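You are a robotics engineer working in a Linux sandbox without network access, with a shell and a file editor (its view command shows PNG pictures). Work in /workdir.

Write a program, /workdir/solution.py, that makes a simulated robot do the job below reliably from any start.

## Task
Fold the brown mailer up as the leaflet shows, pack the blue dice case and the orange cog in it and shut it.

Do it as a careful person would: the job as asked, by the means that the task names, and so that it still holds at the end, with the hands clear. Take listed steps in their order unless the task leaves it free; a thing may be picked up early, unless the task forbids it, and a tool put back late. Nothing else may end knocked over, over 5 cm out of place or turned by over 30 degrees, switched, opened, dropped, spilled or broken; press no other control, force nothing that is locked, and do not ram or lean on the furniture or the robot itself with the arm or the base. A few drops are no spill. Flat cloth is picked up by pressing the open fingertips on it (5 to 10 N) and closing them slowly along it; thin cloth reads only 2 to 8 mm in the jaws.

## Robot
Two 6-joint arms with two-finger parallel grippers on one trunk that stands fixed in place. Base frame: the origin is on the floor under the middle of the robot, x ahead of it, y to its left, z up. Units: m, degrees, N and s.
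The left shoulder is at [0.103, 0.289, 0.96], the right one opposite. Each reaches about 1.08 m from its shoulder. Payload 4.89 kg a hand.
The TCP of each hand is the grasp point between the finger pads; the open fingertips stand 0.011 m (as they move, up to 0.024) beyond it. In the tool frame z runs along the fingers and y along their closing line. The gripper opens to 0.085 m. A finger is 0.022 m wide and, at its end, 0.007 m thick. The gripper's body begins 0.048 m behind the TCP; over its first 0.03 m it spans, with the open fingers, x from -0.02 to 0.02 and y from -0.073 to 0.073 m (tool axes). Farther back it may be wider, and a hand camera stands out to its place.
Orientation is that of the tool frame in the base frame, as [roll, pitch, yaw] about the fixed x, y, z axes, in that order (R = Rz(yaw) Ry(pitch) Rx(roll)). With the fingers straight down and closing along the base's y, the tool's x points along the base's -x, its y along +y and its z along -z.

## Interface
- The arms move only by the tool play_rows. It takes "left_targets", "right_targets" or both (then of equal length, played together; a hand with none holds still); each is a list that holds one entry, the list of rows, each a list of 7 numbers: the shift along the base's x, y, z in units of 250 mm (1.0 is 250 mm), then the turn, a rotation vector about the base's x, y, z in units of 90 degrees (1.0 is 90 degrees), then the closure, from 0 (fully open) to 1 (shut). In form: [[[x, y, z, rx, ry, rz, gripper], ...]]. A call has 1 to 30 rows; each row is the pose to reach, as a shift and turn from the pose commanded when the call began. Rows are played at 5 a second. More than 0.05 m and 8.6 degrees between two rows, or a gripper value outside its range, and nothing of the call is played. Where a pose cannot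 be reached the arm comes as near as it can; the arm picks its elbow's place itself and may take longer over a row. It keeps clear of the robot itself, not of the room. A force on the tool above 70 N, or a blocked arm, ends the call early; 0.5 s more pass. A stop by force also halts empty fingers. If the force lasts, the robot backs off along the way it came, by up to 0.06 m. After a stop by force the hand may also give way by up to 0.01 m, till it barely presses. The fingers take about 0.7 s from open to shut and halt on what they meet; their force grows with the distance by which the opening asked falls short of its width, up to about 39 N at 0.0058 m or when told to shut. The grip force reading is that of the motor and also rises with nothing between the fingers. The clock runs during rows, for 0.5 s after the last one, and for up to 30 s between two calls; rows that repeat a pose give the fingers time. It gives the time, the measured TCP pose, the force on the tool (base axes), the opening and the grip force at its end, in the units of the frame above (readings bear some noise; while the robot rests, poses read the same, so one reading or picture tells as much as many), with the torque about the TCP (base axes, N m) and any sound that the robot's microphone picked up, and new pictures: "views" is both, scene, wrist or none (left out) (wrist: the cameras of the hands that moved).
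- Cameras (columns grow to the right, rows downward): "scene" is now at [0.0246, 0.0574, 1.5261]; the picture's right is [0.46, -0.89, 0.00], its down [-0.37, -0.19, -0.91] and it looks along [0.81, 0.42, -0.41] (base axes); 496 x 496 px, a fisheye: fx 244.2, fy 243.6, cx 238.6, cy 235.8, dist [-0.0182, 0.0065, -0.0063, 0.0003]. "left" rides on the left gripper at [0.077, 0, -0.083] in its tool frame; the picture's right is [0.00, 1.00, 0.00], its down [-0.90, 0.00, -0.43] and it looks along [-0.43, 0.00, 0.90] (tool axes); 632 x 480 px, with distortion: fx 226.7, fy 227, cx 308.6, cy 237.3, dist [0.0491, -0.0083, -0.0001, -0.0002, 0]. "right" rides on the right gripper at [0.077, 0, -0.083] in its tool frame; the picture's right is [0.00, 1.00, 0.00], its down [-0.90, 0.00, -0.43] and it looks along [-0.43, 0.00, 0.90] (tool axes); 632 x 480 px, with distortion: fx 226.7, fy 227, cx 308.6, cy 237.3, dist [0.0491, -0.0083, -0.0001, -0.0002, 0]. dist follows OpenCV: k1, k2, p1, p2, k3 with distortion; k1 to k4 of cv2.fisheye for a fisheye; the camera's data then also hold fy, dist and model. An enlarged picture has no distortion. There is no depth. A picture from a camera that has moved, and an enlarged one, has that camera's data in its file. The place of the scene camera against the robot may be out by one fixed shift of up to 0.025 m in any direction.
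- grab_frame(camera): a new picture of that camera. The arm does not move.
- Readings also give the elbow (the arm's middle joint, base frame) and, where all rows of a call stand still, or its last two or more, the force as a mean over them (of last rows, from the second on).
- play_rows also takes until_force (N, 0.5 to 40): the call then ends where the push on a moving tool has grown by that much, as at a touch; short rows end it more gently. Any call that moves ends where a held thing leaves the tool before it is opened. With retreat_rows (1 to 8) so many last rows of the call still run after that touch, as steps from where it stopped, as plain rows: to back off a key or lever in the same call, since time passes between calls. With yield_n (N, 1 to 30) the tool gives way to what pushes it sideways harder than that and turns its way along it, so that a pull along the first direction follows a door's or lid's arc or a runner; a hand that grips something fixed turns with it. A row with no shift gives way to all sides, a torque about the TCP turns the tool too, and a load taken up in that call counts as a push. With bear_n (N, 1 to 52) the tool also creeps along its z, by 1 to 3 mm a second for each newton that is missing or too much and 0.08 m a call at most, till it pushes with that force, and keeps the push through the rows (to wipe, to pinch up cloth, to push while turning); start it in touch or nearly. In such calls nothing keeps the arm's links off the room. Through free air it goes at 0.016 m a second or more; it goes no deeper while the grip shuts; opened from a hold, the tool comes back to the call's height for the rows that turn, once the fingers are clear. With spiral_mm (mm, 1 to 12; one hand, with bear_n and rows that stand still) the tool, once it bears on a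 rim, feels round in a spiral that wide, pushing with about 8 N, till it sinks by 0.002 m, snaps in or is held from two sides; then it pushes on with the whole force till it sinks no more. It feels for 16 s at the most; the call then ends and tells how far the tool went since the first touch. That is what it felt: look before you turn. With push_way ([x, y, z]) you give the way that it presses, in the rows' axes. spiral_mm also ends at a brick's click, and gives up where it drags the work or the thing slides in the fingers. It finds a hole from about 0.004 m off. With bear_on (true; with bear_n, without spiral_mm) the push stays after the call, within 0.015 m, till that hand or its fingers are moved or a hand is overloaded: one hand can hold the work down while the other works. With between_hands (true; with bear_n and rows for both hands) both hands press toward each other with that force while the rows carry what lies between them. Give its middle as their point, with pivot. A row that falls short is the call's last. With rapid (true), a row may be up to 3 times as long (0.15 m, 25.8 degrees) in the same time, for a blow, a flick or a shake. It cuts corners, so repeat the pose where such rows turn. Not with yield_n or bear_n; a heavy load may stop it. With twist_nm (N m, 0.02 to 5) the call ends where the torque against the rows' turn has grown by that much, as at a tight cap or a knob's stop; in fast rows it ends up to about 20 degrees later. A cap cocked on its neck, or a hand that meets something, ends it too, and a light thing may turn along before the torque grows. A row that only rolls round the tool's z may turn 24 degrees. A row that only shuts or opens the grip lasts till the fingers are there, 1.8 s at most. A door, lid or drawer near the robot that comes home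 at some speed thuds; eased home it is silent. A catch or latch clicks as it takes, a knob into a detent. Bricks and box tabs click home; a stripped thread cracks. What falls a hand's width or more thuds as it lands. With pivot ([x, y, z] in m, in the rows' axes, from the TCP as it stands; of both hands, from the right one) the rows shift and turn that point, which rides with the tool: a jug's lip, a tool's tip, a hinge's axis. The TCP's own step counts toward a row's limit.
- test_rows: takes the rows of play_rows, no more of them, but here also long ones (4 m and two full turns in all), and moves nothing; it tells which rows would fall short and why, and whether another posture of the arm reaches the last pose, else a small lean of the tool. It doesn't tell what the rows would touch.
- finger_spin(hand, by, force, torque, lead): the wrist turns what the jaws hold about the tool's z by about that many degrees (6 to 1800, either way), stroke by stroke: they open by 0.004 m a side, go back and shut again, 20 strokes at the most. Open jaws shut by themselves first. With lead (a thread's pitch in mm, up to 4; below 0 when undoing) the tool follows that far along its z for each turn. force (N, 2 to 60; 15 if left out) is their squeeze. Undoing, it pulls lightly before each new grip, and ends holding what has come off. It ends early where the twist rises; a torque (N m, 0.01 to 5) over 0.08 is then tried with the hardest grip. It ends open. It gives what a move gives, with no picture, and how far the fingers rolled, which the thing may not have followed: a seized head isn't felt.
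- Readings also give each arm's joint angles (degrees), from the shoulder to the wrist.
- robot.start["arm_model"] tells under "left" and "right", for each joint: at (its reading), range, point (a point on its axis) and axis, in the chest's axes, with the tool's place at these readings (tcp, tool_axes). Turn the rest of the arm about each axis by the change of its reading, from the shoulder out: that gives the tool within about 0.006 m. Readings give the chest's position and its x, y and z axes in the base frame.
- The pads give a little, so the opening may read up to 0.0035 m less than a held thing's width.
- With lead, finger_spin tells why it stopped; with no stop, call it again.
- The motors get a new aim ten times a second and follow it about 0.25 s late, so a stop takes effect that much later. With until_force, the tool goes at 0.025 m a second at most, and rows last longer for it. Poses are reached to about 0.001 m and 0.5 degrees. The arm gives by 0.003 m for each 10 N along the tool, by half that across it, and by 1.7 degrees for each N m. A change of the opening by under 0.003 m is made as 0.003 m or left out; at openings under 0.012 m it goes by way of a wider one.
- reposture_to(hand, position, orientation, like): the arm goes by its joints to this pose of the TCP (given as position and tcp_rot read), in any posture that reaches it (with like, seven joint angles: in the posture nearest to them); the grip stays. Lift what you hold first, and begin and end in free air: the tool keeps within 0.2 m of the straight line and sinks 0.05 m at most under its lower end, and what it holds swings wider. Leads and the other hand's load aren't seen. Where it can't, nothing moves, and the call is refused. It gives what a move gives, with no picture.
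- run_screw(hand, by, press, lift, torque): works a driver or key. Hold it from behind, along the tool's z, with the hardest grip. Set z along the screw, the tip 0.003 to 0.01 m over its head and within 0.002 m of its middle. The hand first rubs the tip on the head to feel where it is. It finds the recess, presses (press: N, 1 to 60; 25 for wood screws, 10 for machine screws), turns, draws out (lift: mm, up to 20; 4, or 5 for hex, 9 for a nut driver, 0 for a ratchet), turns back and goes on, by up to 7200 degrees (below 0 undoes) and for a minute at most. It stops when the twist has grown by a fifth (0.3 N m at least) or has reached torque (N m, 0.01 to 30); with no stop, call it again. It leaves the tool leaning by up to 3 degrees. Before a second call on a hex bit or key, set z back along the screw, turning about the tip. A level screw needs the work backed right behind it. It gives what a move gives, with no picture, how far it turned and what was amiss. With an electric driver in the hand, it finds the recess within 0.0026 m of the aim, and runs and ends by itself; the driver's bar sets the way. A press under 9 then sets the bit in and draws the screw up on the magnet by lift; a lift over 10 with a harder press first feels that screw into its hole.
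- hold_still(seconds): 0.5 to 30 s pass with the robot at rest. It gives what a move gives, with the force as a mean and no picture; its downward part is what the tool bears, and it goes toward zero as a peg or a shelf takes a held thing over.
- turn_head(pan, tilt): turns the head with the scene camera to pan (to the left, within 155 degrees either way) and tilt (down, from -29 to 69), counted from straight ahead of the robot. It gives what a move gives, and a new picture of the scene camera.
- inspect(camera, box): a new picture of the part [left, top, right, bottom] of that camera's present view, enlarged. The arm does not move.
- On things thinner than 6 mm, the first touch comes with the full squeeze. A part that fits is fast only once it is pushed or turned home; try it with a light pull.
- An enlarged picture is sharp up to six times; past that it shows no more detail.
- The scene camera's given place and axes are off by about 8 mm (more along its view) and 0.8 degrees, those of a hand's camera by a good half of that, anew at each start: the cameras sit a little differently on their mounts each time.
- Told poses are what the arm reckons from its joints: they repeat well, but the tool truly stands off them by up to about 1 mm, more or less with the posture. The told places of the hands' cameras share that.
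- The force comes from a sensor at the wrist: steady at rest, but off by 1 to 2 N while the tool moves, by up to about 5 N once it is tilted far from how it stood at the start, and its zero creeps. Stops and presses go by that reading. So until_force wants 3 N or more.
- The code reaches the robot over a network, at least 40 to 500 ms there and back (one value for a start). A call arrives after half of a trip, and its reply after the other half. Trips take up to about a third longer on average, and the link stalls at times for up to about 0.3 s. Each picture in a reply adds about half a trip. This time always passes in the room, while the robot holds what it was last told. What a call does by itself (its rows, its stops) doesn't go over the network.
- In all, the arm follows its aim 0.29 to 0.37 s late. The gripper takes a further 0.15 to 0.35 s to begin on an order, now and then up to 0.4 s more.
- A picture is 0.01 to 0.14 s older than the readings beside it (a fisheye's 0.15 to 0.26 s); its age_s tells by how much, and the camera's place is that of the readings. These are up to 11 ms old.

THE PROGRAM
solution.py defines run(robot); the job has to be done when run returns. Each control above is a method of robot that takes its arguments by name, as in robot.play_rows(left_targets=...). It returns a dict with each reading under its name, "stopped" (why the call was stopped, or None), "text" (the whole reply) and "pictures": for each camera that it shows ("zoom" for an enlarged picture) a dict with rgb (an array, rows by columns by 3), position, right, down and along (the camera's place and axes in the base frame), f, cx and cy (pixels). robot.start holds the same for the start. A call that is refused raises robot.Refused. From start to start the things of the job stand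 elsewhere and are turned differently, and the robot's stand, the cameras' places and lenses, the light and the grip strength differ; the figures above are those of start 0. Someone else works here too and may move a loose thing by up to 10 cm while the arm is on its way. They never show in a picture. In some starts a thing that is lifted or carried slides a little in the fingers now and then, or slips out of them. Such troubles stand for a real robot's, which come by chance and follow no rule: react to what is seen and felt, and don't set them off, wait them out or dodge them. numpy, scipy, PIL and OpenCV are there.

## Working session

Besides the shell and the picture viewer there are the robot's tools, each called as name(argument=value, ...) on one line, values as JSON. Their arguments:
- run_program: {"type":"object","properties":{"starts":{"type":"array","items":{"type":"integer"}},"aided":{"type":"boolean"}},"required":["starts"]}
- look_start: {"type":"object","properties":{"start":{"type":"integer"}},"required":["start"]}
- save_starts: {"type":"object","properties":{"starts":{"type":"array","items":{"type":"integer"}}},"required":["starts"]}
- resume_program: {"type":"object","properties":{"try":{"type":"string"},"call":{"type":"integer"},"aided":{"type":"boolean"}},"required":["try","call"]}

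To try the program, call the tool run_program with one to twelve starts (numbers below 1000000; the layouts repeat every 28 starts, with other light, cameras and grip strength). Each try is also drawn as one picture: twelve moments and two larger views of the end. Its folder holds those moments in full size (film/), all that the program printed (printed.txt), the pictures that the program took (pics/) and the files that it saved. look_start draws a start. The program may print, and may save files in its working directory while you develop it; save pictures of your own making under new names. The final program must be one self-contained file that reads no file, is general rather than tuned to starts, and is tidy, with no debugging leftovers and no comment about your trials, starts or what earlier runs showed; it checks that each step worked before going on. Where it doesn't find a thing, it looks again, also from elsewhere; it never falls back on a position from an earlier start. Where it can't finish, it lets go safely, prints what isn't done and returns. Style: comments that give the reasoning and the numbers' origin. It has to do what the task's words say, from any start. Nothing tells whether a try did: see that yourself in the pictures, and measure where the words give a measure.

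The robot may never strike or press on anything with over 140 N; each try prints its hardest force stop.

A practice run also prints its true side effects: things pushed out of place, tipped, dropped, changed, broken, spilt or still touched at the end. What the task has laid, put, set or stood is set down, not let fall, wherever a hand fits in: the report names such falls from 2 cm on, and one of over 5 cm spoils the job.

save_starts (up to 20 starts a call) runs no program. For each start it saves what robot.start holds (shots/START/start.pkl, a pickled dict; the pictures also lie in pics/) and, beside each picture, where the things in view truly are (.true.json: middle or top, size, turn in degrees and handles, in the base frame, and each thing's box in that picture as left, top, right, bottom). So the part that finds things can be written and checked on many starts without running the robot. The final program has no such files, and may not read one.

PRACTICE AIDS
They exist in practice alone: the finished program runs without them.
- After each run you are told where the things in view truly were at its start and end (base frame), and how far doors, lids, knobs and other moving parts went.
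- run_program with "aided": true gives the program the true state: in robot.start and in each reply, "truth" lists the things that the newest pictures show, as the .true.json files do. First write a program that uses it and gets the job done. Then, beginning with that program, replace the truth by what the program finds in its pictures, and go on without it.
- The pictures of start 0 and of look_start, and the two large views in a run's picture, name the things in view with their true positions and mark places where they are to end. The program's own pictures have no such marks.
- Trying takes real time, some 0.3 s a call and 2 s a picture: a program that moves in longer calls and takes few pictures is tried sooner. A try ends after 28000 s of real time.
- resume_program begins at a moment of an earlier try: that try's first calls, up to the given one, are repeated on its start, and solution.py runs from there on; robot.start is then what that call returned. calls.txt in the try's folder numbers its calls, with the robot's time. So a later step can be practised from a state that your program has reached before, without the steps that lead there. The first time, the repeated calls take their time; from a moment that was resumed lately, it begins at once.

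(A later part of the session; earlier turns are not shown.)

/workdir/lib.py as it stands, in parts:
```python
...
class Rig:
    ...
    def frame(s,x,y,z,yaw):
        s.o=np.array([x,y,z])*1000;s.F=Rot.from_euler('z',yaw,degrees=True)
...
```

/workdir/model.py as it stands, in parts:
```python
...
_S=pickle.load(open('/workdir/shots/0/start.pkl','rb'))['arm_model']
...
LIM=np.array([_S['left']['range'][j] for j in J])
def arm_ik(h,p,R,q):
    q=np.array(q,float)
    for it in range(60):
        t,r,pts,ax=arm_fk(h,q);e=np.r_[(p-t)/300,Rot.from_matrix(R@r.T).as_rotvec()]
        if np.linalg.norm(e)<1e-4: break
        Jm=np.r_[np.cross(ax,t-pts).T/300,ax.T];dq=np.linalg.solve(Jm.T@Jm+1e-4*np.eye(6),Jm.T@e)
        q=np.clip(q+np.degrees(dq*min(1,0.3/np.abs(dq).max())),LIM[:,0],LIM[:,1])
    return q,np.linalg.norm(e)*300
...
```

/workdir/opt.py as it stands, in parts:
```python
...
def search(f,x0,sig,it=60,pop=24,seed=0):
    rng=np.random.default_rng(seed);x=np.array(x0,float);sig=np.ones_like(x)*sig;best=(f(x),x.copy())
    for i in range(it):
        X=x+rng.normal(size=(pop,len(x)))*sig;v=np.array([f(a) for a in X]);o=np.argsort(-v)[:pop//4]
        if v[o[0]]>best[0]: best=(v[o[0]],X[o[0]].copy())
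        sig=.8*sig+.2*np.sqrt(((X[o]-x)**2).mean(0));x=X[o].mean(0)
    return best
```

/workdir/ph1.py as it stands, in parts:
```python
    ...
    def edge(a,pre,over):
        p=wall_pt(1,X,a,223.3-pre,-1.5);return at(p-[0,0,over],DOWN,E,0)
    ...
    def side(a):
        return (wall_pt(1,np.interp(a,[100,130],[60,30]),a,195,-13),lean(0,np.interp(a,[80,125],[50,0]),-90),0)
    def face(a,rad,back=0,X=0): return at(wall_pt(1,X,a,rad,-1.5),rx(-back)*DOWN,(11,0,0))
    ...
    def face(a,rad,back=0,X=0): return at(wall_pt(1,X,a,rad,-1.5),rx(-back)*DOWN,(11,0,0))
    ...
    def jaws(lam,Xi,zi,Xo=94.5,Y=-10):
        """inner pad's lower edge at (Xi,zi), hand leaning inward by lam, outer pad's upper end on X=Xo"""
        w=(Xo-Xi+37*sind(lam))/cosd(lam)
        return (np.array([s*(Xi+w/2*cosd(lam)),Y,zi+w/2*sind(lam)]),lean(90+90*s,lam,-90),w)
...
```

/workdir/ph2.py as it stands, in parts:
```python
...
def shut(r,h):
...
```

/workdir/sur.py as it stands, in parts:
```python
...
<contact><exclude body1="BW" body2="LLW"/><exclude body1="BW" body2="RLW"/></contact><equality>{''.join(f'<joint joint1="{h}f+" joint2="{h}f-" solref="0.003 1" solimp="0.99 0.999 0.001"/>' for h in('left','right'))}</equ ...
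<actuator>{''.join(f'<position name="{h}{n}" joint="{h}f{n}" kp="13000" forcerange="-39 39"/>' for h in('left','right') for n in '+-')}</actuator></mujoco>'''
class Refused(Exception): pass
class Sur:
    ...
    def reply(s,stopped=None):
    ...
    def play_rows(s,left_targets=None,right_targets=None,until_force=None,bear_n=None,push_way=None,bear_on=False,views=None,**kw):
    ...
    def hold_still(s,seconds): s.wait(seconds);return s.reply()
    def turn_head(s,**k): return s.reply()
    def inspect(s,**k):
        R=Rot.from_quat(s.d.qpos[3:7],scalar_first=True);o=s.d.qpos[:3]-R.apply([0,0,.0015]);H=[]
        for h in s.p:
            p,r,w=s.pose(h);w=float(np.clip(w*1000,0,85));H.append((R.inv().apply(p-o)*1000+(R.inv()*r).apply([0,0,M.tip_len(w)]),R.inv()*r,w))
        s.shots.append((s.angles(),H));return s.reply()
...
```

```bash
mkdir -p /workdir/src && cd /workdir/src && cat > a_core.py <<'E'
"""Fold a die-cut mailer, pack a dice case and a cog in it, and shut it.

Lengths are in mm, angles in degrees, forces in N. Most moves are written in the
mailer's frame: the origin lies on the table under the middle of its floor, X runs
along the long walls, Y from the front wall to the lid, Z up. The mailer is first
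turned with its front wall to the robot, so that X is the robot's right and each
hand has one end of it to itself.

Three facts shape the folding:
- 3 mm card cannot be picked off the table. So the long walls are started at the
  table's edge, and the side strips by tipping the mailer up.
- A crease keeps only about 0.6 of the angle it was bent to, a little more after
  some seconds under load. What has to stand upright is bent to about 160 degrees.
- The mailer weighs next to nothing, so one hand holds it while the other folds.
"""
import re

import cv2
import numpy as np
from scipy.spatial.transform import Rotation

# ---------------------------------------------------------------- the things

TABLE_HEIGHT = 740.0    # a standard table; good enough to look, then set by touch

# The mailer's measures, taken from enlarged pictures of the flat blank.
CARD = 3.0              # thickness; a crease turns about the card's middle
WALL_Y = 54.0           # creases of the front and the back wall
WALL_HEIGHT = 63.0
EAR_X = 90.0            # creases of the four ears
SIDE_X = 93.0           # creases of the side strips (outer wall, top, inner wall)
WING_X = 82.0           # creases of the lid's wings
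LID_LENGTH = 104.4
TUCK_LENGTH = 56.0
NOTCH = (138.0, 55.5)   # the hollow corner between an ear and a side strip

STRIP_OUTLINE = [(145, -55.5), (156, -55.5), (157, -51), (223.5, -48), (223.5, -38),
                 (227, -36), (227, -20), (223.5, -18), (223.5, 18), (227, 20), (227, 36),
                 (223.5, 38), (223.5, 48), (157, 51)]
HALF_OUTLINE = ([(12, -116.7), (90, -116.7), (91, -114), (113, -112.5), (138, -99.5),
                 (138, -55.5)] + STRIP_OUTLINE +
                [(156, 55.5), (138, 55.5), (138, 99.5), (113, 112.5), (104, 125), (118, 137),
                 (127, 148), (135.5, 163), (135.5, 195), (82, 213.5), (77, 221.4), (77, 258),
                 (74.5, 267), (68, 274.5), (58, 277.3), (0, 277.3)])


class Trouble(Exception):
    """A step did not work."""


# ------------------------------------------------------------------ geometry

def sin(degrees):
    return np.sin(np.radians(degrees))


def cos(degrees):
    return np.cos(np.radians(degrees))


def wrap(angle, period=360):
    return (angle + period / 2) % period - period / 2


def about(axis, angle):
    return Rotation.from_euler(axis, angle, degrees=True)


def vec(*values):
    return np.array(values, float)


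class Pose:
    """A frame: its origin and its turn. Calling it maps points out of it."""

    def __init__(self, origin=(0, 0, 0), turn=None):
        self.origin = np.array(origin, float)
        self.turn = Rotation.identity() if turn is None else turn

    def __call__(self, points):
        return np.asarray(points, float) @ self.turn.as_matrix().T + self.origin

    def __mul__(self, other):
        return Pose(self(other.origin), self.turn * other.turn)

    def inv(self):
        return Pose(-self.turn.inv().apply(self.origin), self.turn.inv())

    @property
    def yaw(self):
        x, y, _ = self.turn.apply([1, 0, 0])
        return np.degrees(np.arctan2(y, x))

    def near(self, other, distance, angle):
        return (np.linalg.norm(self.origin - other.origin) < distance
                and abs(wrap(self.yaw - other.yaw)) < angle)


def level(x, y, yaw=0.0, z=0.0):
    return Pose((x, y, z), about('z', yaw))


# --------------------------------------------------------------- the grippers

HANDS = ('left', 'right')
OTHER = {'left': 'right', 'right': 'left'}
SIDE = {'left': -1, 'right': 1}     # the sign of X at a hand's end of the mailer
OPEN = 85.0
FINGER_HALF_WIDTH = 11.0
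FINGER_THICKNESS = 7.5
ARM_GIVE = 0.45                     # mm that the loaded arm gives for each N
FRONT = -90                         # the azimuth that points to the robot


def tip_length(gap):
    """From the TCP to the fingertips, which swing on 57.5 mm links: 11 mm open, 24 shut."""
    return np.sqrt(57.5 ** 2 - (37 - (OPEN - gap) / 2) ** 2) - 33


def lean(azimuth=0, angle=0, camera=FRONT):
    """Fingers down with the hand's camera toward `camera`, then leaned toward `azimuth`."""
    down = about('z', camera) * about('x', 180)
    axis = vec(-sin(azimuth), cos(azimuth), 0)
    return Rotation.from_rotvec(np.radians(angle) * axis) * down


def lean_by(side, outward, back, camera=FRONT):
    """A lean given in its two parts for the right hand, and mirrored for the left."""
    azimuth = np.degrees(np.arctan2(back, side * outward))
    return lean(azimuth, np.hypot(outward, back), FRONT + side * (camera - FRONT))


def bulge(turn, direction):
    """How far the shut fingertips stand out from their middle in a direction."""
    x, y, _ = np.abs(turn.inv().apply(direction))
    return FINGER_HALF_WIDTH * x + FINGER_THICKNESS * y


DOWN = lean()


class To:
    """A waypoint: the point between the fingertips, the tool's turn and the opening.

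    What is left out stays as it was. With `by`, a point of the fingers (tool axes,
    from the tips' middle) goes to the place instead.
    """

    def __init__(self, tip=None, turn=None, gap=None, by=None):
        self.tip = None if tip is None else np.array(tip, float)
        self.turn = turn
        self.gap = gap
        if by is not None:
            self.tip -= turn.apply(by)

    def shifted(self, x, y, z):
        return To(self.tip + (x, y, z), self.turn, self.gap)

    def after(self, last):
        return To(last.tip if self.tip is None else self.tip,
                  last.turn if self.turn is None else self.turn,
                  last.gap if self.gap is None else self.gap)

    def toward(self, goal, share):
        swing = (goal.turn * self.turn.inv()).as_rotvec()
        return To(self.tip + (goal.tip - self.tip) * share,
                  Rotation.from_rotvec(swing * share) * self.turn,
                  self.gap + (goal.gap - self.gap) * share)


def pause(seconds):
    """Waypoints that stand still; rows are played five a second."""
    return [To()] * round(seconds * 5)


class Arms:
    """Moves the fingertips along waypoints that are given in `frame`."""

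    MAX_ROWS = 30
    MAX_TURN = 7.0      # a row may turn 8.6 degrees

    def __init__(self, robot):
        self.robot = robot
        self.reply = robot.start
        self.frame = Pose()
        self.heard = ''
        self.aim = {hand: self.measured(hand) for hand in HANDS}
        self.gap = {hand: min(OPEN, self.width(hand)) for hand in HANDS}

    def measured(self, hand):
        turn = Rotation.from_euler('xyz', self.reply[hand + '_tcp_rot'], degrees=True)
        return Pose(np.array(self.reply[hand + '_position']) * 1000, turn)

    def width(self, hand):
        return self.reply[hand + '_grip_width'] * 1000

    def force(self, hand):
        return self.frame.turn.inv().apply(self.reply[hand + '_contact_force'])

    def _as_waypoint(self, hand, tcp):
        pose = self.frame.inv() * tcp
        return To(pose((0, 0, tip_length(self.gap[hand]))), pose.turn, self.gap[hand])

    def at(self, hand):
        """Where the fingertips are."""
        return self._as_waypoint(hand, self.measured(hand))

    def aimed_at(self, hand):
        """Where the fingertips were last sent."""
        return self._as_waypoint(hand, self.aim[hand])

    def wait(self, seconds):
        self.reply = self.robot.hold_still(seconds=seconds)

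    def go(self, hand, way, **options):
        return self.go_both({hand: way}, **options)

    def go_both(self, ways, step=30, carrying=False, **options):
        """Play the ways together. Returns 'touch' or 'slip' if that ended them early."""
        rows = self._rows(ways, step)
        while rows:
            stop, played = self._play(rows[:self.MAX_ROWS], options)
            # A flap that springs out from between the open jaws also counts as lost.
            if stop == 'touch' or (stop == 'slip' and carrying):
                return stop
            rows = rows[played:]
        return None

    def bear_down(self, hand, force):
        """Press straight down, and keep pressing till the hand is moved."""
        self.go(hand, pause(1.4), bear_n=force, push_way=[0, 0, -1], bear_on=True)

    def come_free(self, hand, way, **options):
        """Leave a hold. The aim, only guessed under load, is known again in free air."""
        self.go(hand, way, **options)
        self.aim[hand] = self.measured(hand)

    def _rows(self, ways, step):
        """Cut the ways into rows of at most `step` mm: {hand: (TCP pose, opening)} each."""
        rows = []
        now = {hand: self.aimed_at(hand) for hand in ways}
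        for i in range(max(map(len, ways.values()))):
            goal = {hand: (way[i] if i < len(way) else To()).after(now[hand])
                    for hand, way in ways.items()}
            need = [np.linalg.norm(goal[hand].tip - now[hand].tip) / step for hand in ways]
            need += [np.degrees((goal[hand].turn * now[hand].turn.inv()).magnitude())
                     / self.MAX_TURN for hand in ways]
            count = max(1, int(np.ceil(max(need) - 1e-6)))
            for k in range(1, count + 1):
                row = {}
                for hand in ways:
                    to = now[hand].toward(goal[hand], k / count)
                    tcp = to.tip - to.turn.apply([0, 0, tip_length(to.gap)])
                    row[hand] = (self.frame * Pose(tcp, to.turn), to.gap)
                rows.append(row)
            now = goal
        return rows

    def _play(self, rows, options):
        """One call of play_rows. Returns why it stopped and how many rows are done."""
        targets = {}
        for hand in rows[0]:
            start = self.aim[hand]
            targets[hand + '_targets'] = [[
                [*((pose.origin - start.origin) / 250).tolist(),
                 *((pose.turn * start.turn.inv()).as_rotvec() / (np.pi / 2)).tolist(),
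                 float(np.clip(1 - gap / OPEN, 0, 1))]
                for pose, gap in (row[hand] for row in rows)]]
        self.reply = self.robot.play_rows(**targets, **options)
        text, stopped = self.reply['text'], self.reply['stopped']
        self.heard += ' '.join(re.findall(r'heard:(.*)', text))

        stop_row = re.search(r'stopped in row (\d+)', text)
        played = int(stop_row.group(1)) if stopped and stop_row else len(rows)
        for hand, (pose, gap) in rows[played - 1].items():
            self.aim[hand], self.gap[hand] = pose, gap
            now, load = self.measured(hand), np.array(self.reply[hand + '_contact_force'])
            if stopped:
                self.aim[hand] = now
            elif 'bear_n' in options:
                self.aim[hand] = Pose(now.origin - ARM_GIVE * load, now.turn)
            elif np.linalg.norm(now.origin - pose.origin) > 15 + ARM_GIVE * np.linalg.norm(load):
                self.aim[hand] = now
                raise Trouble(f'the {hand} hand does not reach its place')
        if not stopped:
            return None, played
        if 'held thing' in text:
            return 'slip', max(1, played - 1)
        if 'until_force' in options and 'as much as was asked' in text:
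            return 'touch', played
        raise Trouble(f'a move was stopped: {stopped}')


E
cat > b_vision.py <<'E'
# -------------------------------------------------------------------- seeing

class View:
    """A picture with its camera. `bias` maps true places to where the camera puts them."""

    def __init__(self, picture, bias=None):
        self.picture = picture
        self.bias = bias or Pose()
        self.eye = self.bias.inv()(np.array(picture['position']) * 1000)
        self.rgb = picture['rgb'].astype(np.float32) + 4    # keeps black out of the logarithm
        # Light and colour cast vary, so colours are taken against the white table,
        # which makes up the brightest part of every picture.
        pixels = self.rgb[::4, ::4].reshape(-1, 3)
        grey = pixels.min(axis=1)
        self.rgb /= np.median(pixels[grey >= np.percentile(grey, 80)], axis=0)

    def pixels(self, points):
        camera = self.picture
        ray = self.bias(points) / 1000 - camera['position']
        x, y, z = (ray @ np.array(camera[axis]) for axis in ('right', 'down', 'along'))
        k = camera.get('dist')
        if camera.get('model') == 'fisheye':
            radius = np.maximum(np.hypot(x, y), 1e-9)
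            angle = np.arctan2(radius, z)
            scale = angle * np.polyval([*k[::-1], 1], angle ** 2) / radius
            u, v = x * scale, y * scale
        else:
            u, v = x / np.maximum(z, 1e-3), y / np.maximum(z, 1e-3)
            if k is not None:
                r2 = np.minimum(u * u + v * v, 4)    # past the picture the polynomial folds back
                scale = np.polyval([k[4], k[1], k[0], 1], r2)
                u, v = (u * scale + 2 * k[2] * u * v + k[3] * (r2 + 2 * u * u),
                        v * scale + 2 * k[3] * u * v + k[2] * (r2 + 2 * v * v))
        return (u * camera['f'] + camera['cx'],
                v * camera.get('fy', camera['f']) + camera['cy'])

    def colours(self, grid):
        """The colours at a two-dimensional array of points; black outside the picture."""
        u, v = (np.clip(a, -9, 9999).astype(np.float32) for a in self.pixels(grid))
        return cv2.remap(self.rgb, u, v, cv2.INTER_LINEAR, borderValue=(0.02, 0.02, 0.02))


def plane(xs, ys, z):
    """A level grid of points; rows run along y and columns along x."""
    x, y = np.meshgrid(xs, ys)
    return np.stack([x, y, np.full(x.shape, float(z))], axis=-1)


def ratio(colours, one, other):
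    return np.log(colours[..., 'rgb'.index(one)] / colours[..., 'rgb'.index(other)])


# Against the table, log(red / blue) is 0.36 for the card and -0.84 for the dice case;
# log(red / green) is 0.14 for the card and 0.63 for the cog. The limits lie between.
# The brightness limits keep out the black grippers and the dark floor.

def is_table(colours):
    return (np.abs(ratio(colours, 'r', 'b')) < 0.18) & (colours[..., 1] > 0.5)


def is_card(colours):
    return ((ratio(colours, 'r', 'b') > 0.2) & (ratio(colours, 'r', 'g') < 0.4)
            & (colours[..., 0] > 0.3))


def is_blue(colours):
    return (ratio(colours, 'r', 'b') < -0.5) & (colours[..., 2] > 0.22)


def is_orange(colours):
    return (ratio(colours, 'r', 'g') > 0.42) & (colours[..., 0] > 0.3)


class Thing:
    def __init__(self, name, length, width, height, has_colour):
        self.name = name
        self.length, self.width, self.height = length, width, height
        self.has_colour = has_colour
        self.round = length == width


CASE = Thing('the blue dice case', 58, 40, 18, is_blue)
COG = Thing('the orange cog', 51, 51, 17, is_orange)


def edges(line, height, side=1):
    """Samples of an upright face of the mailer, every 4 mm: x, y, outward normal, height.

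    The line runs counter-clockwise at the right end; side = -1 mirrors it.
    """
    samples = []
    for a, b in zip(np.array(line[:-1], float), np.array(line[1:], float)):
        length = np.linalg.norm(b - a)
        along = (b - a) / length
        for distance in np.arange(4, length - 3.9, 4):      # corners are blurred
            samples.append([*(a + along * distance), along[1], -along[0], height])
    return np.array(samples) * (side, 1, side, 1, 1)


def both_ends(line, height):
    return np.vstack([edges(line, height, side) for side in (-1, 1)])


FLAT_BLANK = both_ends(HALF_OUTLINE, CARD)


def raised_mailer(rolled=()):
    """The edges that show against the table once the long walls stand."""
    parts = [edges([(-88, -55.5), (88, -55.5)], 64.2)]
    for hand in HANDS:
        if hand in rolled:
            parts.append(edges([(94.5, -52), (94.5, 52)], 66.2, SIDE[hand]))
        else:
            parts.append(edges(STRIP_OUTLINE, CARD, SIDE[hand]))
    return np.vstack(parts)


def silhouette(model, eye):
    """A face that is turned to the eye ends at its foot, any other at its top."""
    normals = np.c_[model[:, 2:4], np.zeros(len(model))]
    facing = np.sum((eye[:2] - model[:, :2]) * model[:, 2:4], axis=1) > 0
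    return np.c_[model[:, :2], np.where(facing, 0, model[:, 4])], normals


def search_mailer(view, model, guess, reach, turns):
    """Try all places within `reach` of a guess, at the given turns, for the pose that has
    card just inside the model's edges and table just outside."""
    cell, half = 4, 76      # the blank reaches 290 mm from the middle of its floor
    points, normals = silhouette(model, guess.inv()(view.eye))
    span = np.arange(-(reach // cell) - half, reach // cell + half + 1) * cell
    layers = []
    for height, chosen in ((0, points[:, 2] <= CARD), (points[:, 2].max(), points[:, 2] > CARD)):
        if chosen.any():
            colours = view.colours(guess(plane(span, span, height)))
            layers.append((is_card(colours).astype(np.float32) - is_table(colours), chosen))
    best_score, best = -np.inf, guess
    for turn in turns:
        score = 0
        for evidence, chosen in layers:
            pattern = np.zeros((2 * half + 1, 2 * half + 1), np.float32)
            for depth in (-9, -5, 5, 9):
                spots = about('z', turn).apply(points[chosen] + depth * normals[chosen])
                column, row = (np.rint(spots[:, :2] / cell).astype(int) + half).T
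                np.add.at(pattern, (row, column), -np.sign(depth))
            score = score + cv2.matchTemplate(evidence, pattern, cv2.TM_CCORR)
        _, top, _, (column, row) = cv2.minMaxLoc(score)
        if top > best_score:
            best_score, best = top, guess * level(span[column + half], span[row + half], turn)
    return best


def edge_offsets(view, pose, points, normals, reach):
    """How far outward of each point the card gives way to table; NaN where it doesn't."""
    cell, band = 0.5, 8     # each side of an edge is judged over 4 mm
    along = np.arange(-reach - cell * band, reach + cell * band, cell) + cell / 2
    colours = view.colours(pose(points[:, None] + normals[:, None] * along[:, None]))
    sums = np.pad(np.cumsum(colours, axis=1), ((0, 0), (1, 0), (0, 0)))
    means = (sums[:, band:] - sums[:, :-band]) / band
    inside, outside = means[:, :-band], means[:, band:]
    # Red minus blue is nil on the table, in shadow too, and mixes linearly across an edge.
    drop = (inside[..., 0] - inside[..., 2]) - (outside[..., 0] - outside[..., 2])
    best = np.argmax(drop * (is_card(inside) & is_table(outside)), axis=1)
    rows = np.arange(len(points))
    found = is_card(inside[rows, best]) & is_table(outside[rows, best])
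    return np.where(found, best * cell - reach, np.nan)


def fit_mailer(view, model, pose, may_tilt=False):
    """Draw the model onto the edges in the picture. Returns None if too few agree."""
    free = list(range(6)) if may_tilt else [0, 1, 5]
    for reach, tolerance in ((14, 6), (10, 3), (6, 1.5), (4, 1), (4, 1)):
        eye = pose.inv()(view.eye)
        points, normals = silhouette(model, eye)
        offsets = edge_offsets(view, pose, points, normals, reach)
        seen = ~np.isnan(offsets)
        points, normals, offsets = points[seen], normals[seen], offsets[seen]
        # A point that rises is seen to shift away from the eye.
        rays = points - eye
        effect = np.c_[normals[:, :2], -np.sum(normals * rays, axis=1) / rays[:, 2]]
        system = np.c_[effect, np.cross(points, effect) / 100][:, free]
        change = np.zeros(len(free))
        for _ in range(6):
            weights = 1 / (1 + ((offsets - system @ change) / tolerance) ** 2)
            weighted = system.T * weights
            change = np.linalg.solve(weighted @ system + 0.01 * np.eye(len(free)),
                                     weighted @ offsets)
        move = np.zeros(6)
        move[free] = change
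        pose = pose * Pose(move[:3], Rotation.from_rotvec(move[3:] / 100))
    # A hand may hide much, but what is left has to fix both X and Y.
    agreeing = normals[np.abs(offsets - system @ change) < 1.5]
    share = np.sum(agreeing[:, :2] ** 2, axis=0) / np.sum(model[:, 2:4] ** 2, axis=0)
    return pose if share.min() > 0.25 else None


def find_table(view, height):
    """The table's frame: origin on its front edge, X to the robot's right, Y across it."""
    xs, ys = np.arange(200.0, 750), np.arange(-280.0, 281, 8)
    white = is_table(view.colours(plane(xs, ys, height))).astype(np.uint8)
    white = cv2.morphologyEx(white, cv2.MORPH_OPEN, np.ones((1, 15), np.uint8))
    rows = white.any(axis=1)
    if rows.sum() < 15:
        return None
    first, ys = xs[white.argmax(axis=1)][rows], ys[rows]
    # Where the blank overhangs, the white begins later: the edge is the foremost line.
    slope, x = 0.0, np.percentile(first, 25)
    for tolerance in (12, 5, 3):
        on_line = np.abs(first - x - slope * ys) < tolerance
        if on_line.sum() < 10:
            return None
        slope, x = np.polyfit(ys[on_line], first[on_line], 1)
    return level(x, 0, FRONT - np.degrees(np.arctan(slope)), height)


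def find_thing(view, thing, frame, xs, ys, base=0.0):
    """The pose of a thing (X along its length) that rests `base` high in a part of `frame`."""
    top = base + thing.height
    colours = view.colours(frame(plane(xs, ys, top)))
    cell = xs[1] - xs[0]
    mask = cv2.morphologyEx(thing.has_colour(colours).astype(np.uint8), cv2.MORPH_CLOSE,
                            np.ones((3, 3), np.uint8))
    ground = is_table(colours) | is_card(colours)
    eye = frame.inv()(view.eye)
    best_error, best = 0.8, None
    for contour in cv2.findContours(mask, cv2.RETR_EXTERNAL, cv2.CHAIN_APPROX_SIMPLE)[0]:
        hull = cv2.convexHull(contour)
        if cv2.contourArea(hull) * cell ** 2 < 0.25 * thing.length * thing.width:
            continue
        blob = cv2.fillConvexPoly(np.zeros_like(mask), hull, 1)
        ring = cv2.dilate(blob, np.ones((2 * int(12 / cell) + 1,) * 2, np.uint8)) > blob
        if ground[ring].mean() < 0.3:       # not on the table: an arm's cap, the next bench
            continue
        # The outline also holds the sides that face the eye. The footprint is what it has
        # in common when cast on the level of the top and on that of the base.
        upper = hull[:, 0] * cell + (xs[0], ys[0])
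        lower = eye[:2] + (upper - eye[:2]) * (eye[2] - base) / (eye[2] - top)
        area, print_ = cv2.intersectConvexConvex(upper.astype(np.float32),
                                                 lower.astype(np.float32))
        if area <= 0:
            continue
        (x, y), (a, b), angle = cv2.minAreaRect(print_)
        error = abs(np.log(max(a, b) / thing.length)) + abs(np.log(min(a, b) / thing.width))
        if error < best_error:
            best_error, best = error, frame * level(x, y, angle if a > b else angle + 90, base)
    return best


E
cd /workdir && cat > /tmp/tv2.py <<'E'
import sys,time,pickle,glob,json
exec(open('src/a_core.py').read());exec(open('src/b_vision.py').read())
for i in range(28):
    T={}
    for f in glob.glob(f'shots/{i}/pics/*.true.json'):
        d=json.load(open(f))
        for t in (d if isinstance(d,list) else d.get('things',d)): T[t['name']]=t
    S=pickle.load(open(f'shots/{i}/start.pkl','rb'));m=T['brown mailer'];out=f'{i:2d}'
    for cam in('left','right'):
        v=View(S['pictures'][cam]);t0=time.time()
        p=search_mailer(v,FLAT_BLANK,level(680,0,0,740),280,range(0,360,4));q=fit_mailer(v,FLAT_BLANK,p)
        out+=f' | {cam[0]} '+('None' if q is None else f"{np.round(q.origin[:2]-np.array(m['centre'][:2])*1000,1)} {wrap(q.yaw-m['yaw']):.1f}")
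        tb=find_table(v,740);out+=' E '+('None' if tb is None else f'{tb.origin[0]:.0f} {tb.yaw:.1f}')
        th,n=(COG,'orange cog') if cam=='left' else (CASE,'blue dice case')
        q=find_thing(v,th,level(0,0,0,740),np.arange(300,1100,2.),np.arange(-650,650,2.))
        out+=' T '+('None' if q is None else f"{np.round(q.origin[:2]-np.array(T[n]['centre'][:2])*1000)} {wrap(q.yaw-T[n]['yaw'],180):.0f}")
    print(out,round(time.time()-t0,1))
E
python3 /tmp/tv2.py
```

```text
 0 | l [0.3 0.7] -0.1 E 560 -89.8 T [-0. -0.] 14 | r None E None T None 0.3
 1 | l None E 409 -88.9 T [-0. -4.] 58 | r [-3.4 -2.7] -0.5 E 363 -89.7 T [-9.  6.] -2 0.3
 2 | l [ 1.1 -3.6] -0.4 E 510 -90.0 T [ 3. -2.] 1 | r None E 503 -89.4 T [-3.  1.] 1 0.3
 3 | l [-0.8 -3.7] -0.4 E 522 -88.8 T [ 3. -5.] 83 | r [1.5 0.3] -0.2 E 462 -90.1 T [ 2. -2.] -0 0.3
 4 | l [5.9 0.2] 0.2 E 516 -90.0 T [6. 0.] 54 | r [-2.4  1.3] 0.0 E 506 -90.4 T [-3. -2.] -0 0.3
 5 | l None E 447 -90.1 T [-3.  3.] -24 | r None E 525 -91.0 T [-1. -2.] -2 0.3
 6 | l [-2.3 -4.3] -1.0 E 455 -90.5 T [ 0. -2.] -13 | r [-1.1 -2.8] -0.3 E 461 -89.8 T [ 2. -3.] 0 0.3
 7 | l [-0.   1.5] -0.4 E 413 -89.9 T [3. 1.] 29 | r [-0.4 -4.8] -0.0 E 412 -90.0 T [ 2. -3.] 1 0.3
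 8 | l [-1.6  3.4] 0.2 E 360 -89.6 T [-1.  2.] -30 | r [-14.3  -1.8] 0.1 E 449 -91.2 T [-13.  -1.] 1 0.2
 9 | l [-0.8 -7.1] -0.5 E 410 -90.4 T [ 5. -1.] 1 | r [-2.9  0.4] 0.3 E 407 -89.8 T [-1.  0.] -0 0.3
10 | l [3.5 1. ] -0.4 E 555 -89.7 T [6. 2.] -23 | r [-3.2  7.5] -0.2 E 555 -89.8 T [-3.  5.] 0 0.2
11 | l [-2.9 -0.6] -0.3 E 407 -89.3 T [3. 4.] 10 | r [8.3 3.2] 0.4 E 445 -91.3 T [9. 1.] 1 0.3
12 | l [-2.6 -9.7] -0.4 E 459 -90.3 T [ 2. -4.] 24 | r [ 1.4 -2.1] 0.4 E 455 -89.4 T [ 5. -5.] -2 0.3
13 | l [ 2.7 -4.2] 0.5 E 414 -89.6 T [ 0. -4.] 20 | r [-2.7 -0.6] -0.2 E 405 -90.2 T [-1. -5.] 1 0.3
14 | l [-8.1 -8.8] -0.7 E 400 -90.1 T [-4. -1.] 14 | r [6.3 7.3] -0.2 E 413 -89.5 T [7. 1.] -0 0.3
15 | l [ 3.2 -0.9] 0.6 E 429 -88.8 T [ 3. -1.] 32 | r None E 407 -89.5 T [ 2. -3.] -0 0.3
16 | l [-2.8  0.1] 0.2 E 507 -90.1 T None | r [-1.2  3.1] -0.1 E 500 -89.9 T [-1. -4.] 2 0.2
17 | l [-2.2  3.3] -0.6 E 511 -90.1 T [-2.  2.] 63 | r [ 3.6 -5.5] -0.7 E 404 -91.4 T [ 1. -2.] -0 0.3
18 | l [-3.2  2.1] 0.7 E 475 -88.9 T [-4.  2.] -48 | r [-3.1  2.4] 0.6 E 460 -91.2 T [1. 2.] 0 0.3
19 | l [-1.4 -1.2] 0.0 E 511 -90.0 T [-3. -1.] -12 | r [-0.2 -6.8] -0.2 E 511 -90.2 T [-0. -4.] -1 0.3
20 | l [ 6.1 -8.5] 0.2 E 501 -89.4 T None | r [ 6.4 -7. ] 0.6 E 514 -89.8 T [ 7. -5.] -0 0.3
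21 | l [ 4.  -3.6] 0.6 E 461 -89.5 T [11. -3.] -3 | r [ 5.9 -6. ] -0.1 E 467 -90.5 T [ 3. -6.] -1 0.3
22 | l None E 455 -90.2 T [-2. -5.] -39 | r [-5.1 -3.3] 0.8 E 454 -89.5 T [-3. -0.] 1 0.3
23 | l [ 2.5 -7. ] 0.5 E 414 -89.5 T [-2. -7.] -70 | r [-5.   8.2] -0.2 E 403 -89.8 T [-6.  7.] -1 0.3
24 | l [ 1.4 -2.9] -0.6 E 462 -90.3 T [ 3. -3.] -61 | r [-4.2 -3.9] 0.1 E None T [-2. -4.] -0 0.3
25 | l [ 8.7 -5. ] 0.5 E 360 -89.8 T [ 4. -2.] 10 | r [-5.6 -3. ] 0.7 E 364 -91.1 T [-4.  2.] 0 0.3
26 | l [1.6 0. ] 0.5 E 362 -89.9 T [1. 1.] -17 | r None E None T [-0.  1.] 0 0.3
27 | l [-3.6  2.5] 0.1 E 506 -89.7 T [-2.  5.] -44 | r None E 503 -89.9 T [-12.   3.] 1 0.2
```

```bash
cd /workdir && cat > /tmp/reach.py <<'E'
import sys;sys.path.insert(0,'/workdir')
from model import *
from model import _S
exec(open('src/a_core.py').read())
for h,sg in(('left',1),('right',-1)):
  for z in(740,810):
    out=[]
    for y in(-50,0,65,130,220):
        q=[_S[h]['at'][j] for j in J];best=None
        for x in range(700,1100,5):
            R=(about('z',-90)*DOWN).as_matrix();q2,e=arm_ik(h,np.array([x,sg*y,z+24.5]),R,q)
            if e>1: break
            q=q2;best=(x,round(q[2]),round(q[5]))
        out.append((y,best))
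    print(h,z,out)
print(LIM)
E
python3 /tmp/reach.py
```

```text
left 740 [(-50, (855, 8, 22)), (0, (880, 12, 19)), (65, (910, 12, 14)), (130, (935, 11, 10)), (220, (960, 11, 4))]
left 810 [(-50, (845, 11, 22)), (0, (875, 7, 19)), (65, (905, 8, 14)), (130, (930, 7, 10)), (220, (955, 7, 4))]
right 740 [(-50, (855, 8, 22)), (0, (880, 12, 19)), (65, (910, 12, 14)), (130, (935, 11, 10)), (220, (960, 11, 4))]
right 810 [(-50, (845, 11, 22)), (0, (875, 7, 19)), (65, (905, 8, 14)), (130, (930, 7, 10)), (220, (955, 7, 4))]
[[-170.  170.]
 [ -95.  112.]
 [   2.  164.]
 [ -66.  273.]
 [-170.  170.]
 [-175.  175.]]
```

```bash
cd /workdir/src && cat > c_rig.py <<'E'
# ------------------------------------------------------- arms and eyes together

class Rig(Arms):
    """The arms with the cameras. `frame` is the mailer's, `table` the table's.

    The head stays still after the first look. The flat blank then serves as a
    calibration target, after which the head's camera is good to about 1 mm.
    """

    def __init__(self, robot):
        super().__init__(robot)
        self.frame = self.table = level(450, 0, FRONT, TABLE_HEIGHT)    # till they are seen
        self.bias = Pose()
        self.rolled = set()         # the ends whose side wall is locked
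        self.wide = robot.turn_head(pan=0, tilt=50)['pictures']['scene']

    def base_to(self, pose, tip, turn, gap):
        """A waypoint that is given in another frame."""
        local = self.frame.inv() * pose
        return To(local(tip), local.turn * turn, gap)

    def stand_aside(self, hands=HANDS):
        """Up and out to the shoulders' line, where the arms hide nothing of the work."""
        ways = {}
        for hand in hands:
            now = self.aimed_at(hand)
            ways[hand] = [now.shifted(0, 0, max(0, 110 - now.tip[2])),
                          self.base_to(level(0, 0, FRONT, TABLE_HEIGHT),
                                       (SIDE[hand] * 460, 450, 290), DOWN, now.gap)]
        self.go_both(ways, step=45)

    def head_view(self, corners):
        """An enlarged picture from the head that holds these points."""
        u, v = View(self.wide, self.bias).pixels(corners.reshape(-1, 3))
        rows, columns, _ = self.wide['rgb'].shape
        box = [max(0, u.min()), max(0, v.min()), min(columns, u.max()), min(rows, v.max())]
        reply = self.robot.inspect(camera='scene', box=[int(b) for b in box])
        return View(reply['pictures']['zoom'], self.bias)

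    def table_view(self):
        return self.head_view(self.table(plane((-620, 0, 620), (-140, 620), 0)))

    def mailer_view(self, reach=290):
        return self.head_view(self.frame(plane((-reach, reach), (-reach, reach), 0)))

    def hand_view(self, hand):
        self.wait(0.5)      # a picture is a little older than its readings
        return View(self.robot.grab_frame(camera=hand)['pictures'][hand])

    def locate(self, model, holder=None):
        """Set `frame` to where the mailer is now; it slides easily, and may have been moved."""
        pose = fit_mailer(self.mailer_view(290 if model is FLAT_BLANK else 240), model, self.frame)
        if pose is None:
            self.stand_aside([hand for hand in HANDS if hand != holder])
            view = self.mailer_view(400)
            pose = search_mailer(view, model, self.frame, 140, range(-40, 41, 4))
            pose = fit_mailer(view, model, pose)
        if pose is None:
            raise Trouble('the mailer is not to be seen')
        self.frame = pose

    def locate_raised(self, holder=None):
        self.locate(raised_mailer(self.rolled), holder)

    def has_left(self, points):
        """Whether table shows where a flap was, given points on the flap as it was."""
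        colours = self.mailer_view().colours(self.frame(points))
        return is_table(colours).sum() > is_card(colours).sum()

    def can_reach(self, ways):
        targets = {}
        for hand, to in ways.items():
            tcp = self.frame * Pose(to.tip - to.turn.apply([0, 0, tip_length(to.gap)]), to.turn)
            start = self.aim[hand]
            targets[hand + '_targets'] = [[[
                *((tcp.origin - start.origin) / 250).tolist(),
                *((tcp.turn * start.turn.inv()).as_rotvec() / (np.pi / 2)).tolist(), 1.0]]]
        return 'fall short' not in self.robot.test_rows(**targets)['text']


def attempts(count, failure):
    """Yields so many times, then gives up."""
    yield from range(count)
    raise Trouble(failure)


# ---------------------------------------------------------- finding the blank

def look_down(rig):
    """The blank and the table as a hand's camera sees them from above the table's edge.

    From there the edge is a clean line; the head also sees the table's front face.
    """
    across = rig.table.inv()(rig.frame.origin)[0]
    hand = 'right' if across > 0 else 'left'
    rig.go(hand, [rig.base_to(rig.table, (across, 140, 330), DOWN, 0)], step=45)
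    view = rig.hand_view(hand)
    blank = fit_mailer(view, FLAT_BLANK,
                       search_mailer(view, FLAT_BLANK, rig.frame, 140, range(-40, 41, 4)))
    return blank, find_table(view, rig.table.origin[2])


def calibrate_head(rig, blank):
    """Take the error out of the head's camera, given where the flat blank truly lies."""
    rig.frame = blank
    view = rig.mailer_view(330)
    seen = fit_mailer(view, FLAT_BLANK, search_mailer(view, FLAT_BLANK, blank, 60, [0]), True)
    if seen is None:
        return False
    rig.bias = rig.bias * seen * blank.inv()
    return True


def survey(rig):
    """Find the table and the blank: roughly with the head, then with a hand's camera."""
    for attempt in attempts(3, 'the flat mailer is not to be seen'):
        rig.stand_aside()
        rig.bias = Pose()
        view = rig.head_view(level(0, 0, FRONT, TABLE_HEIGHT)(
            plane((-560 - 60 * attempt, 0, 560 + 60 * attempt), (230, 1150), 0)))
        rig.table = find_table(view, TABLE_HEIGHT) or rig.table
        rig.frame = search_mailer(view, FLAT_BLANK, rig.table * level(0, 260), 340,
                                  range(0, 360, 4))
        blank, table = look_down(rig)
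        if blank and table and calibrate_head(rig, blank):
            rig.table = table
            rig.stand_aside()
            return


# ------------------------------------------------------- carrying the two things

GRIP_HEIGHT = 7.0   # of the fingertips over a thing's base: the pads cover its upper 11 mm
GRIP_LEAN = 10      # toward the camera; in the box this keeps the hand off the upright lid
SQUEEZE = 6.0       # asked opening below the width; 5.8 mm gives the full force


def seek(rig, thing):
    """Find a thing on the table: with the head, else with the hands from several places."""
    xs, ys = np.arange(-700.0, 700, 2), np.arange(-10.0, 700, 2)
    pose = find_thing(rig.table_view(), thing, rig.table, xs, ys)
    if pose is None:
        rig.stand_aside()
        pose = find_thing(rig.table_view(), thing, rig.table, xs, ys)
    for across in (400, 130):
        for hand in HANDS:
            if pose is None:
                spot = (SIDE[hand] * across, 190, 320)
                rig.go(hand, [rig.base_to(rig.table, spot, DOWN, OPEN)], step=45)
                pose = find_thing(rig.hand_view(hand), thing, rig.table, xs, ys)
                rig.stand_aside([hand])
    if pose is None:
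        raise Trouble(f'{thing.name} is not to be seen')
    return pose


def grip_pose(rig, thing, pose):
    """The frame of a grip, in which the jaws close along X and the camera is toward -Y."""
    swing = 0 if thing.round else wrap(pose.yaw - rig.table.yaw + 90, 180)
    return Pose(pose.origin, about('z', rig.table.yaw + swing))


def holding(rig, hand, thing):
    """The pads give, so a held thing reads up to 3.5 mm narrow; empty jaws read 6 less."""
    return thing.width - 4.8 < rig.width(hand) < thing.width + 4


def pick(rig, thing):
    """Take a thing off the table. Returns the hand that holds it."""
    span = np.arange(-170.0, 170)
    turn = lean(FRONT, GRIP_LEAN)
    for _ in attempts(5, f'{thing.name} could not be picked up'):
        grip = grip_pose(rig, thing, seek(rig, thing))
        hand = 'right' if rig.table.inv()(grip.origin)[0] > 0 else 'left'
        # Look again from just above, till the thing is seen right under the hand.
        for _ in range(4):
            over = rig.base_to(grip, (0, -10, 75), turn, OPEN)
            rig.go(hand, [over.shifted(0, 0, 40), over], step=45)
            pose = find_thing(rig.hand_view(hand), thing, grip, span, span)
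            if pose is None:
                break
            before, grip = grip, grip_pose(rig, thing, pose)
            if grip.near(before, 15, 15):
                break
        if pose is not None:
            down = rig.base_to(grip, (0, 0, GRIP_HEIGHT), turn, OPEN)
            rig.go(hand, [down.shifted(0, 0, 30)])
            if not rig.go(hand, [down], step=5, until_force=8):
                rig.go(hand, [To(gap=thing.width - SQUEEZE)] + pause(0.8))
                if holding(rig, hand, thing):
                    return hand
        let_go(rig, hand, OPEN)
        rig.stand_aside([hand])


def let_go(rig, hand, gap, rise=90):
    """Open the jaws and go straight up."""
    rig.go(hand, [To(gap=gap)] + pause(0.8))
    rig.go(hand, [rig.aimed_at(hand).shifted(0, 0, rise)])


def carry(rig, hand, thing, way):
    """Returns whether the thing is still in the jaws afterwards."""
    return not rig.go(hand, way, step=25, carrying=True) and holding(rig, hand, thing)


def set_down(rig, hand, place):
    """Lower by feel, since the thing may have slid in the jaws. False if it lands too high."""
    rig.go(hand, [place.shifted(0, 0, -8)], step=3, until_force=5, carrying=True)
    return rig.at(hand).tip[2] < place.tip[2] + 10


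def clear_space(rig):
    """Put the two things out where neither the blank nor a leaning hand will come."""
    for _ in attempts(8, 'no room could be made for the folding'):
        rig.locate(FLAT_BLANK)
        outline = (rig.table.inv() * rig.frame)(silhouette(FLAT_BLANK, np.zeros(3))[0])
        # A hand that leans 50 degrees at a strip's end is low out to 380 mm.
        limit = {side: max(410, (side * outline[:, 0]).max() + 30) for side in (-1, 1)}
        places = {thing: rig.table.inv()(seek(rig, thing).origin) for thing in (CASE, COG)}
        sides = {thing: 1 if place[0] > 0 else -1 for thing, place in places.items()}
        in_way = [thing for thing in places if abs(places[thing][0]) < limit[sides[thing]]]
        if not in_way:
            return
        thing = in_way[0]
        other = places[COG if thing is CASE else CASE]
        across = sides[thing] * (limit[sides[thing]] + 35)
        depth = next(y for y in (230, 90, 370) if np.hypot(other[0] - across, other[1] - y) > 130)
        hand = pick(rig, thing)
        place = rig.base_to(rig.table, (across, depth, GRIP_HEIGHT), lean(FRONT, GRIP_LEAN), None)
        # It stays low, but has to pass over the other thing if that is on its side.
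        lift = 28 if sides[CASE] == sides[COG] else 12
        if carry(rig, hand, thing, [rig.aimed_at(hand).shifted(0, 0, lift),
                                    place.shifted(0, 0, lift)]):
            set_down(rig, hand, place)
        let_go(rig, hand, OPEN)
        rig.stand_aside([hand])


# ---------------------------------------------------------- turning the blank

DIAGONAL = np.degrees(np.arctan2(NOTCH[1], NOTCH[0]))
MAX_SKEW = 70       # of the line between the hands; a half turn then takes two grips
AT_EDGE = 57.0      # from the table's edge to the floor's middle: the front wall overhangs
WORK_DEPTH = 117.0  # the same once the long walls stand: everything rests on the table


def turning_spot(rig, angle):
    """Near the table's edge, so that the lid sweeps no farther in than 440 mm, but with
    both fingertips over the table."""
    return rig.table * level(0, 172 - 16 * cos(angle) + 16 * cos(angle) ** 2 * (abs(angle) > 90),
                             angle)


def notch_tips(rig, slant, swing):
    """For each hand, a function (clearance, z) that puts its tip in a notch of the blank.

    slant = 1 or -1 chooses the diagonal. The tips are square to the blank, and turned
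    so that the wrists stay near their middle while the blank turns by `swing`.
    """
    angle = wrap(rig.frame.yaw - rig.table.yaw)
    turn = lean(camera=FRONT - 90 * round((angle + swing / 2) / 90))
    size = vec(bulge(turn, (1, 0, 0)), bulge(turn, (0, 1, 0)))
    right_end = np.sign(cos(angle + slant * DIAGONAL))

    def tip(signs):
        return lambda clearance, z: To((*signs * (NOTCH + size + clearance), z), turn, 0)

    return {hand: tip(SIDE[hand] * right_end * vec(1, slant)) for hand in HANDS}


def slide_blank(rig, tips, path, clearance):
    """Catch the blank between two fingertips in opposite notches, and move it along.

    Pressing on it would slip, but this holds it by its shape, and also centres it.
    """
    def both(*spots, **options):
        return rig.go_both({hand: [tips[hand](*spot) for spot in spots] for hand in HANDS},
                           **options)

    both((clearance, 60), (clearance, 9))
    touch = {}
    for hand in HANDS:
        rig.go(hand, [tips[hand](clearance, -7)], step=3, until_force=5)
        touch[hand] = rig.at(hand).tip[2]
    # The tips brush the table, 0.6 mm deep, so that they can't ride up on the card.
    depth = {hand: min(touch[hand], min(touch.values()) + 1.5) - 0.6 for hand in HANDS}
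    grip = {hand: tips[hand](-0.5, depth[hand]) for hand in HANDS}
    rig.go_both({hand: [tips[hand](clearance, depth[hand]), grip[hand]] for hand in HANDS}, step=6)
    rig.go_both({hand: [rig.base_to(pose, grip[hand].tip, grip[hand].turn, 0) for pose in path]
                 for hand in HANDS}, step=20)
    rig.frame = path[-1]
    rig.go_both({hand: [tips[hand](5, depth[hand]), tips[hand](8, 60)] for hand in HANDS})
    rig.stand_aside()
    return np.mean(list(touch.values()))


def turn_once(rig, clearance):
    """One grip's worth of turning toward the robot. Returns the height of the touch."""
    angle = wrap(rig.frame.yaw - rig.table.yaw)
    way = -1 if angle > 0 else 1
    choices = []
    for slant in (1, -1):
        skew = wrap(angle + slant * DIAGONAL, 180)
        if abs(skew) <= MAX_SKEW + 3:
            swing = way * min(abs(angle), MAX_SKEW - way * skew)
            if abs(angle + swing) > 1:
                swing = way * max(0, min(abs(swing), abs(angle) - 90)) if abs(angle) > 93 else swing
            choices.append((-round(abs(swing)), abs(skew), slant, swing))
    for _, _, slant, swing in sorted(choices):
        tips = notch_tips(rig, slant, swing)
        if rig.can_reach({hand: tips[hand](clearance + 8, 60) for hand in HANDS}):
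            break
    else:
        raise Trouble('the blank is out of reach')
    rig.go_both({hand: [tips[hand](clearance, 110), tips[hand](clearance, 60)] for hand in HANDS},
                step=45)
    expected = rig.frame
    rig.locate(FLAT_BLANK)
    if not rig.frame.near(expected, 8, 3):      # it was moved while the hands came
        rig.stand_aside()
        return None
    path = [turning_spot(rig, angle + swing * share)
            for share in np.linspace(0, 1, 2 + int(abs(swing) / 6))]
    return slide_blank(rig, tips, path, clearance)


def square_up(rig):
    """Turn the blank with its front wall to the robot, and measure camera and edge on it."""
    for attempt in attempts(7, 'the blank could not be turned'):
        touch = turn_once(rig, 17 if attempt == 0 else 11)
        placed = rig.frame
        rig.locate(FLAT_BLANK)
        if (touch is None or not placed.near(turning_spot(rig, 0), 1, 0.5)
                or not rig.frame.near(placed, 12, 2.5)):
            continue
        # The fingertips have just told where the blank and the table's top truly are.
        placed = placed * level(0, 0, z=touch)
        rig.table = rig.table * level(0, 0, z=touch)
        rig.frame = placed
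        seen, table = look_down(rig)
        if seen and table and seen.near(placed, 15, 2.5) and calibrate_head(rig, placed):
            rig.table = placed * seen.inv() * table
            rig.stand_aside()
            return
        rig.stand_aside()


def push_to_edge(rig, depth):
    """Slide the flat blank out till the front wall's crease lies over the table's edge."""
    goal = rig.table * level(0, depth)
    for _ in attempts(3, 'the blank could not be slid to the edge'):
        rig.locate(FLAT_BLANK)
        if rig.frame.near(goal, 3, 1):
            return
        tips = notch_tips(rig, 1, 0)
        rig.go_both({hand: [tips[hand](9, 110)] for hand in HANDS}, step=45)
        slide_blank(rig, tips, [goal], 9)


E
python3 - <<'E'
import numpy as np
for a in(0,45,90,135,180): print(a,172-16*np.cos(np.radians(a))+16*np.cos(np.radians(a))**2*(abs(a)>90))
E
```

```text
0 156.0
45 160.68629150101523
90 172.0
135 191.31370849898477
180 204.0
```

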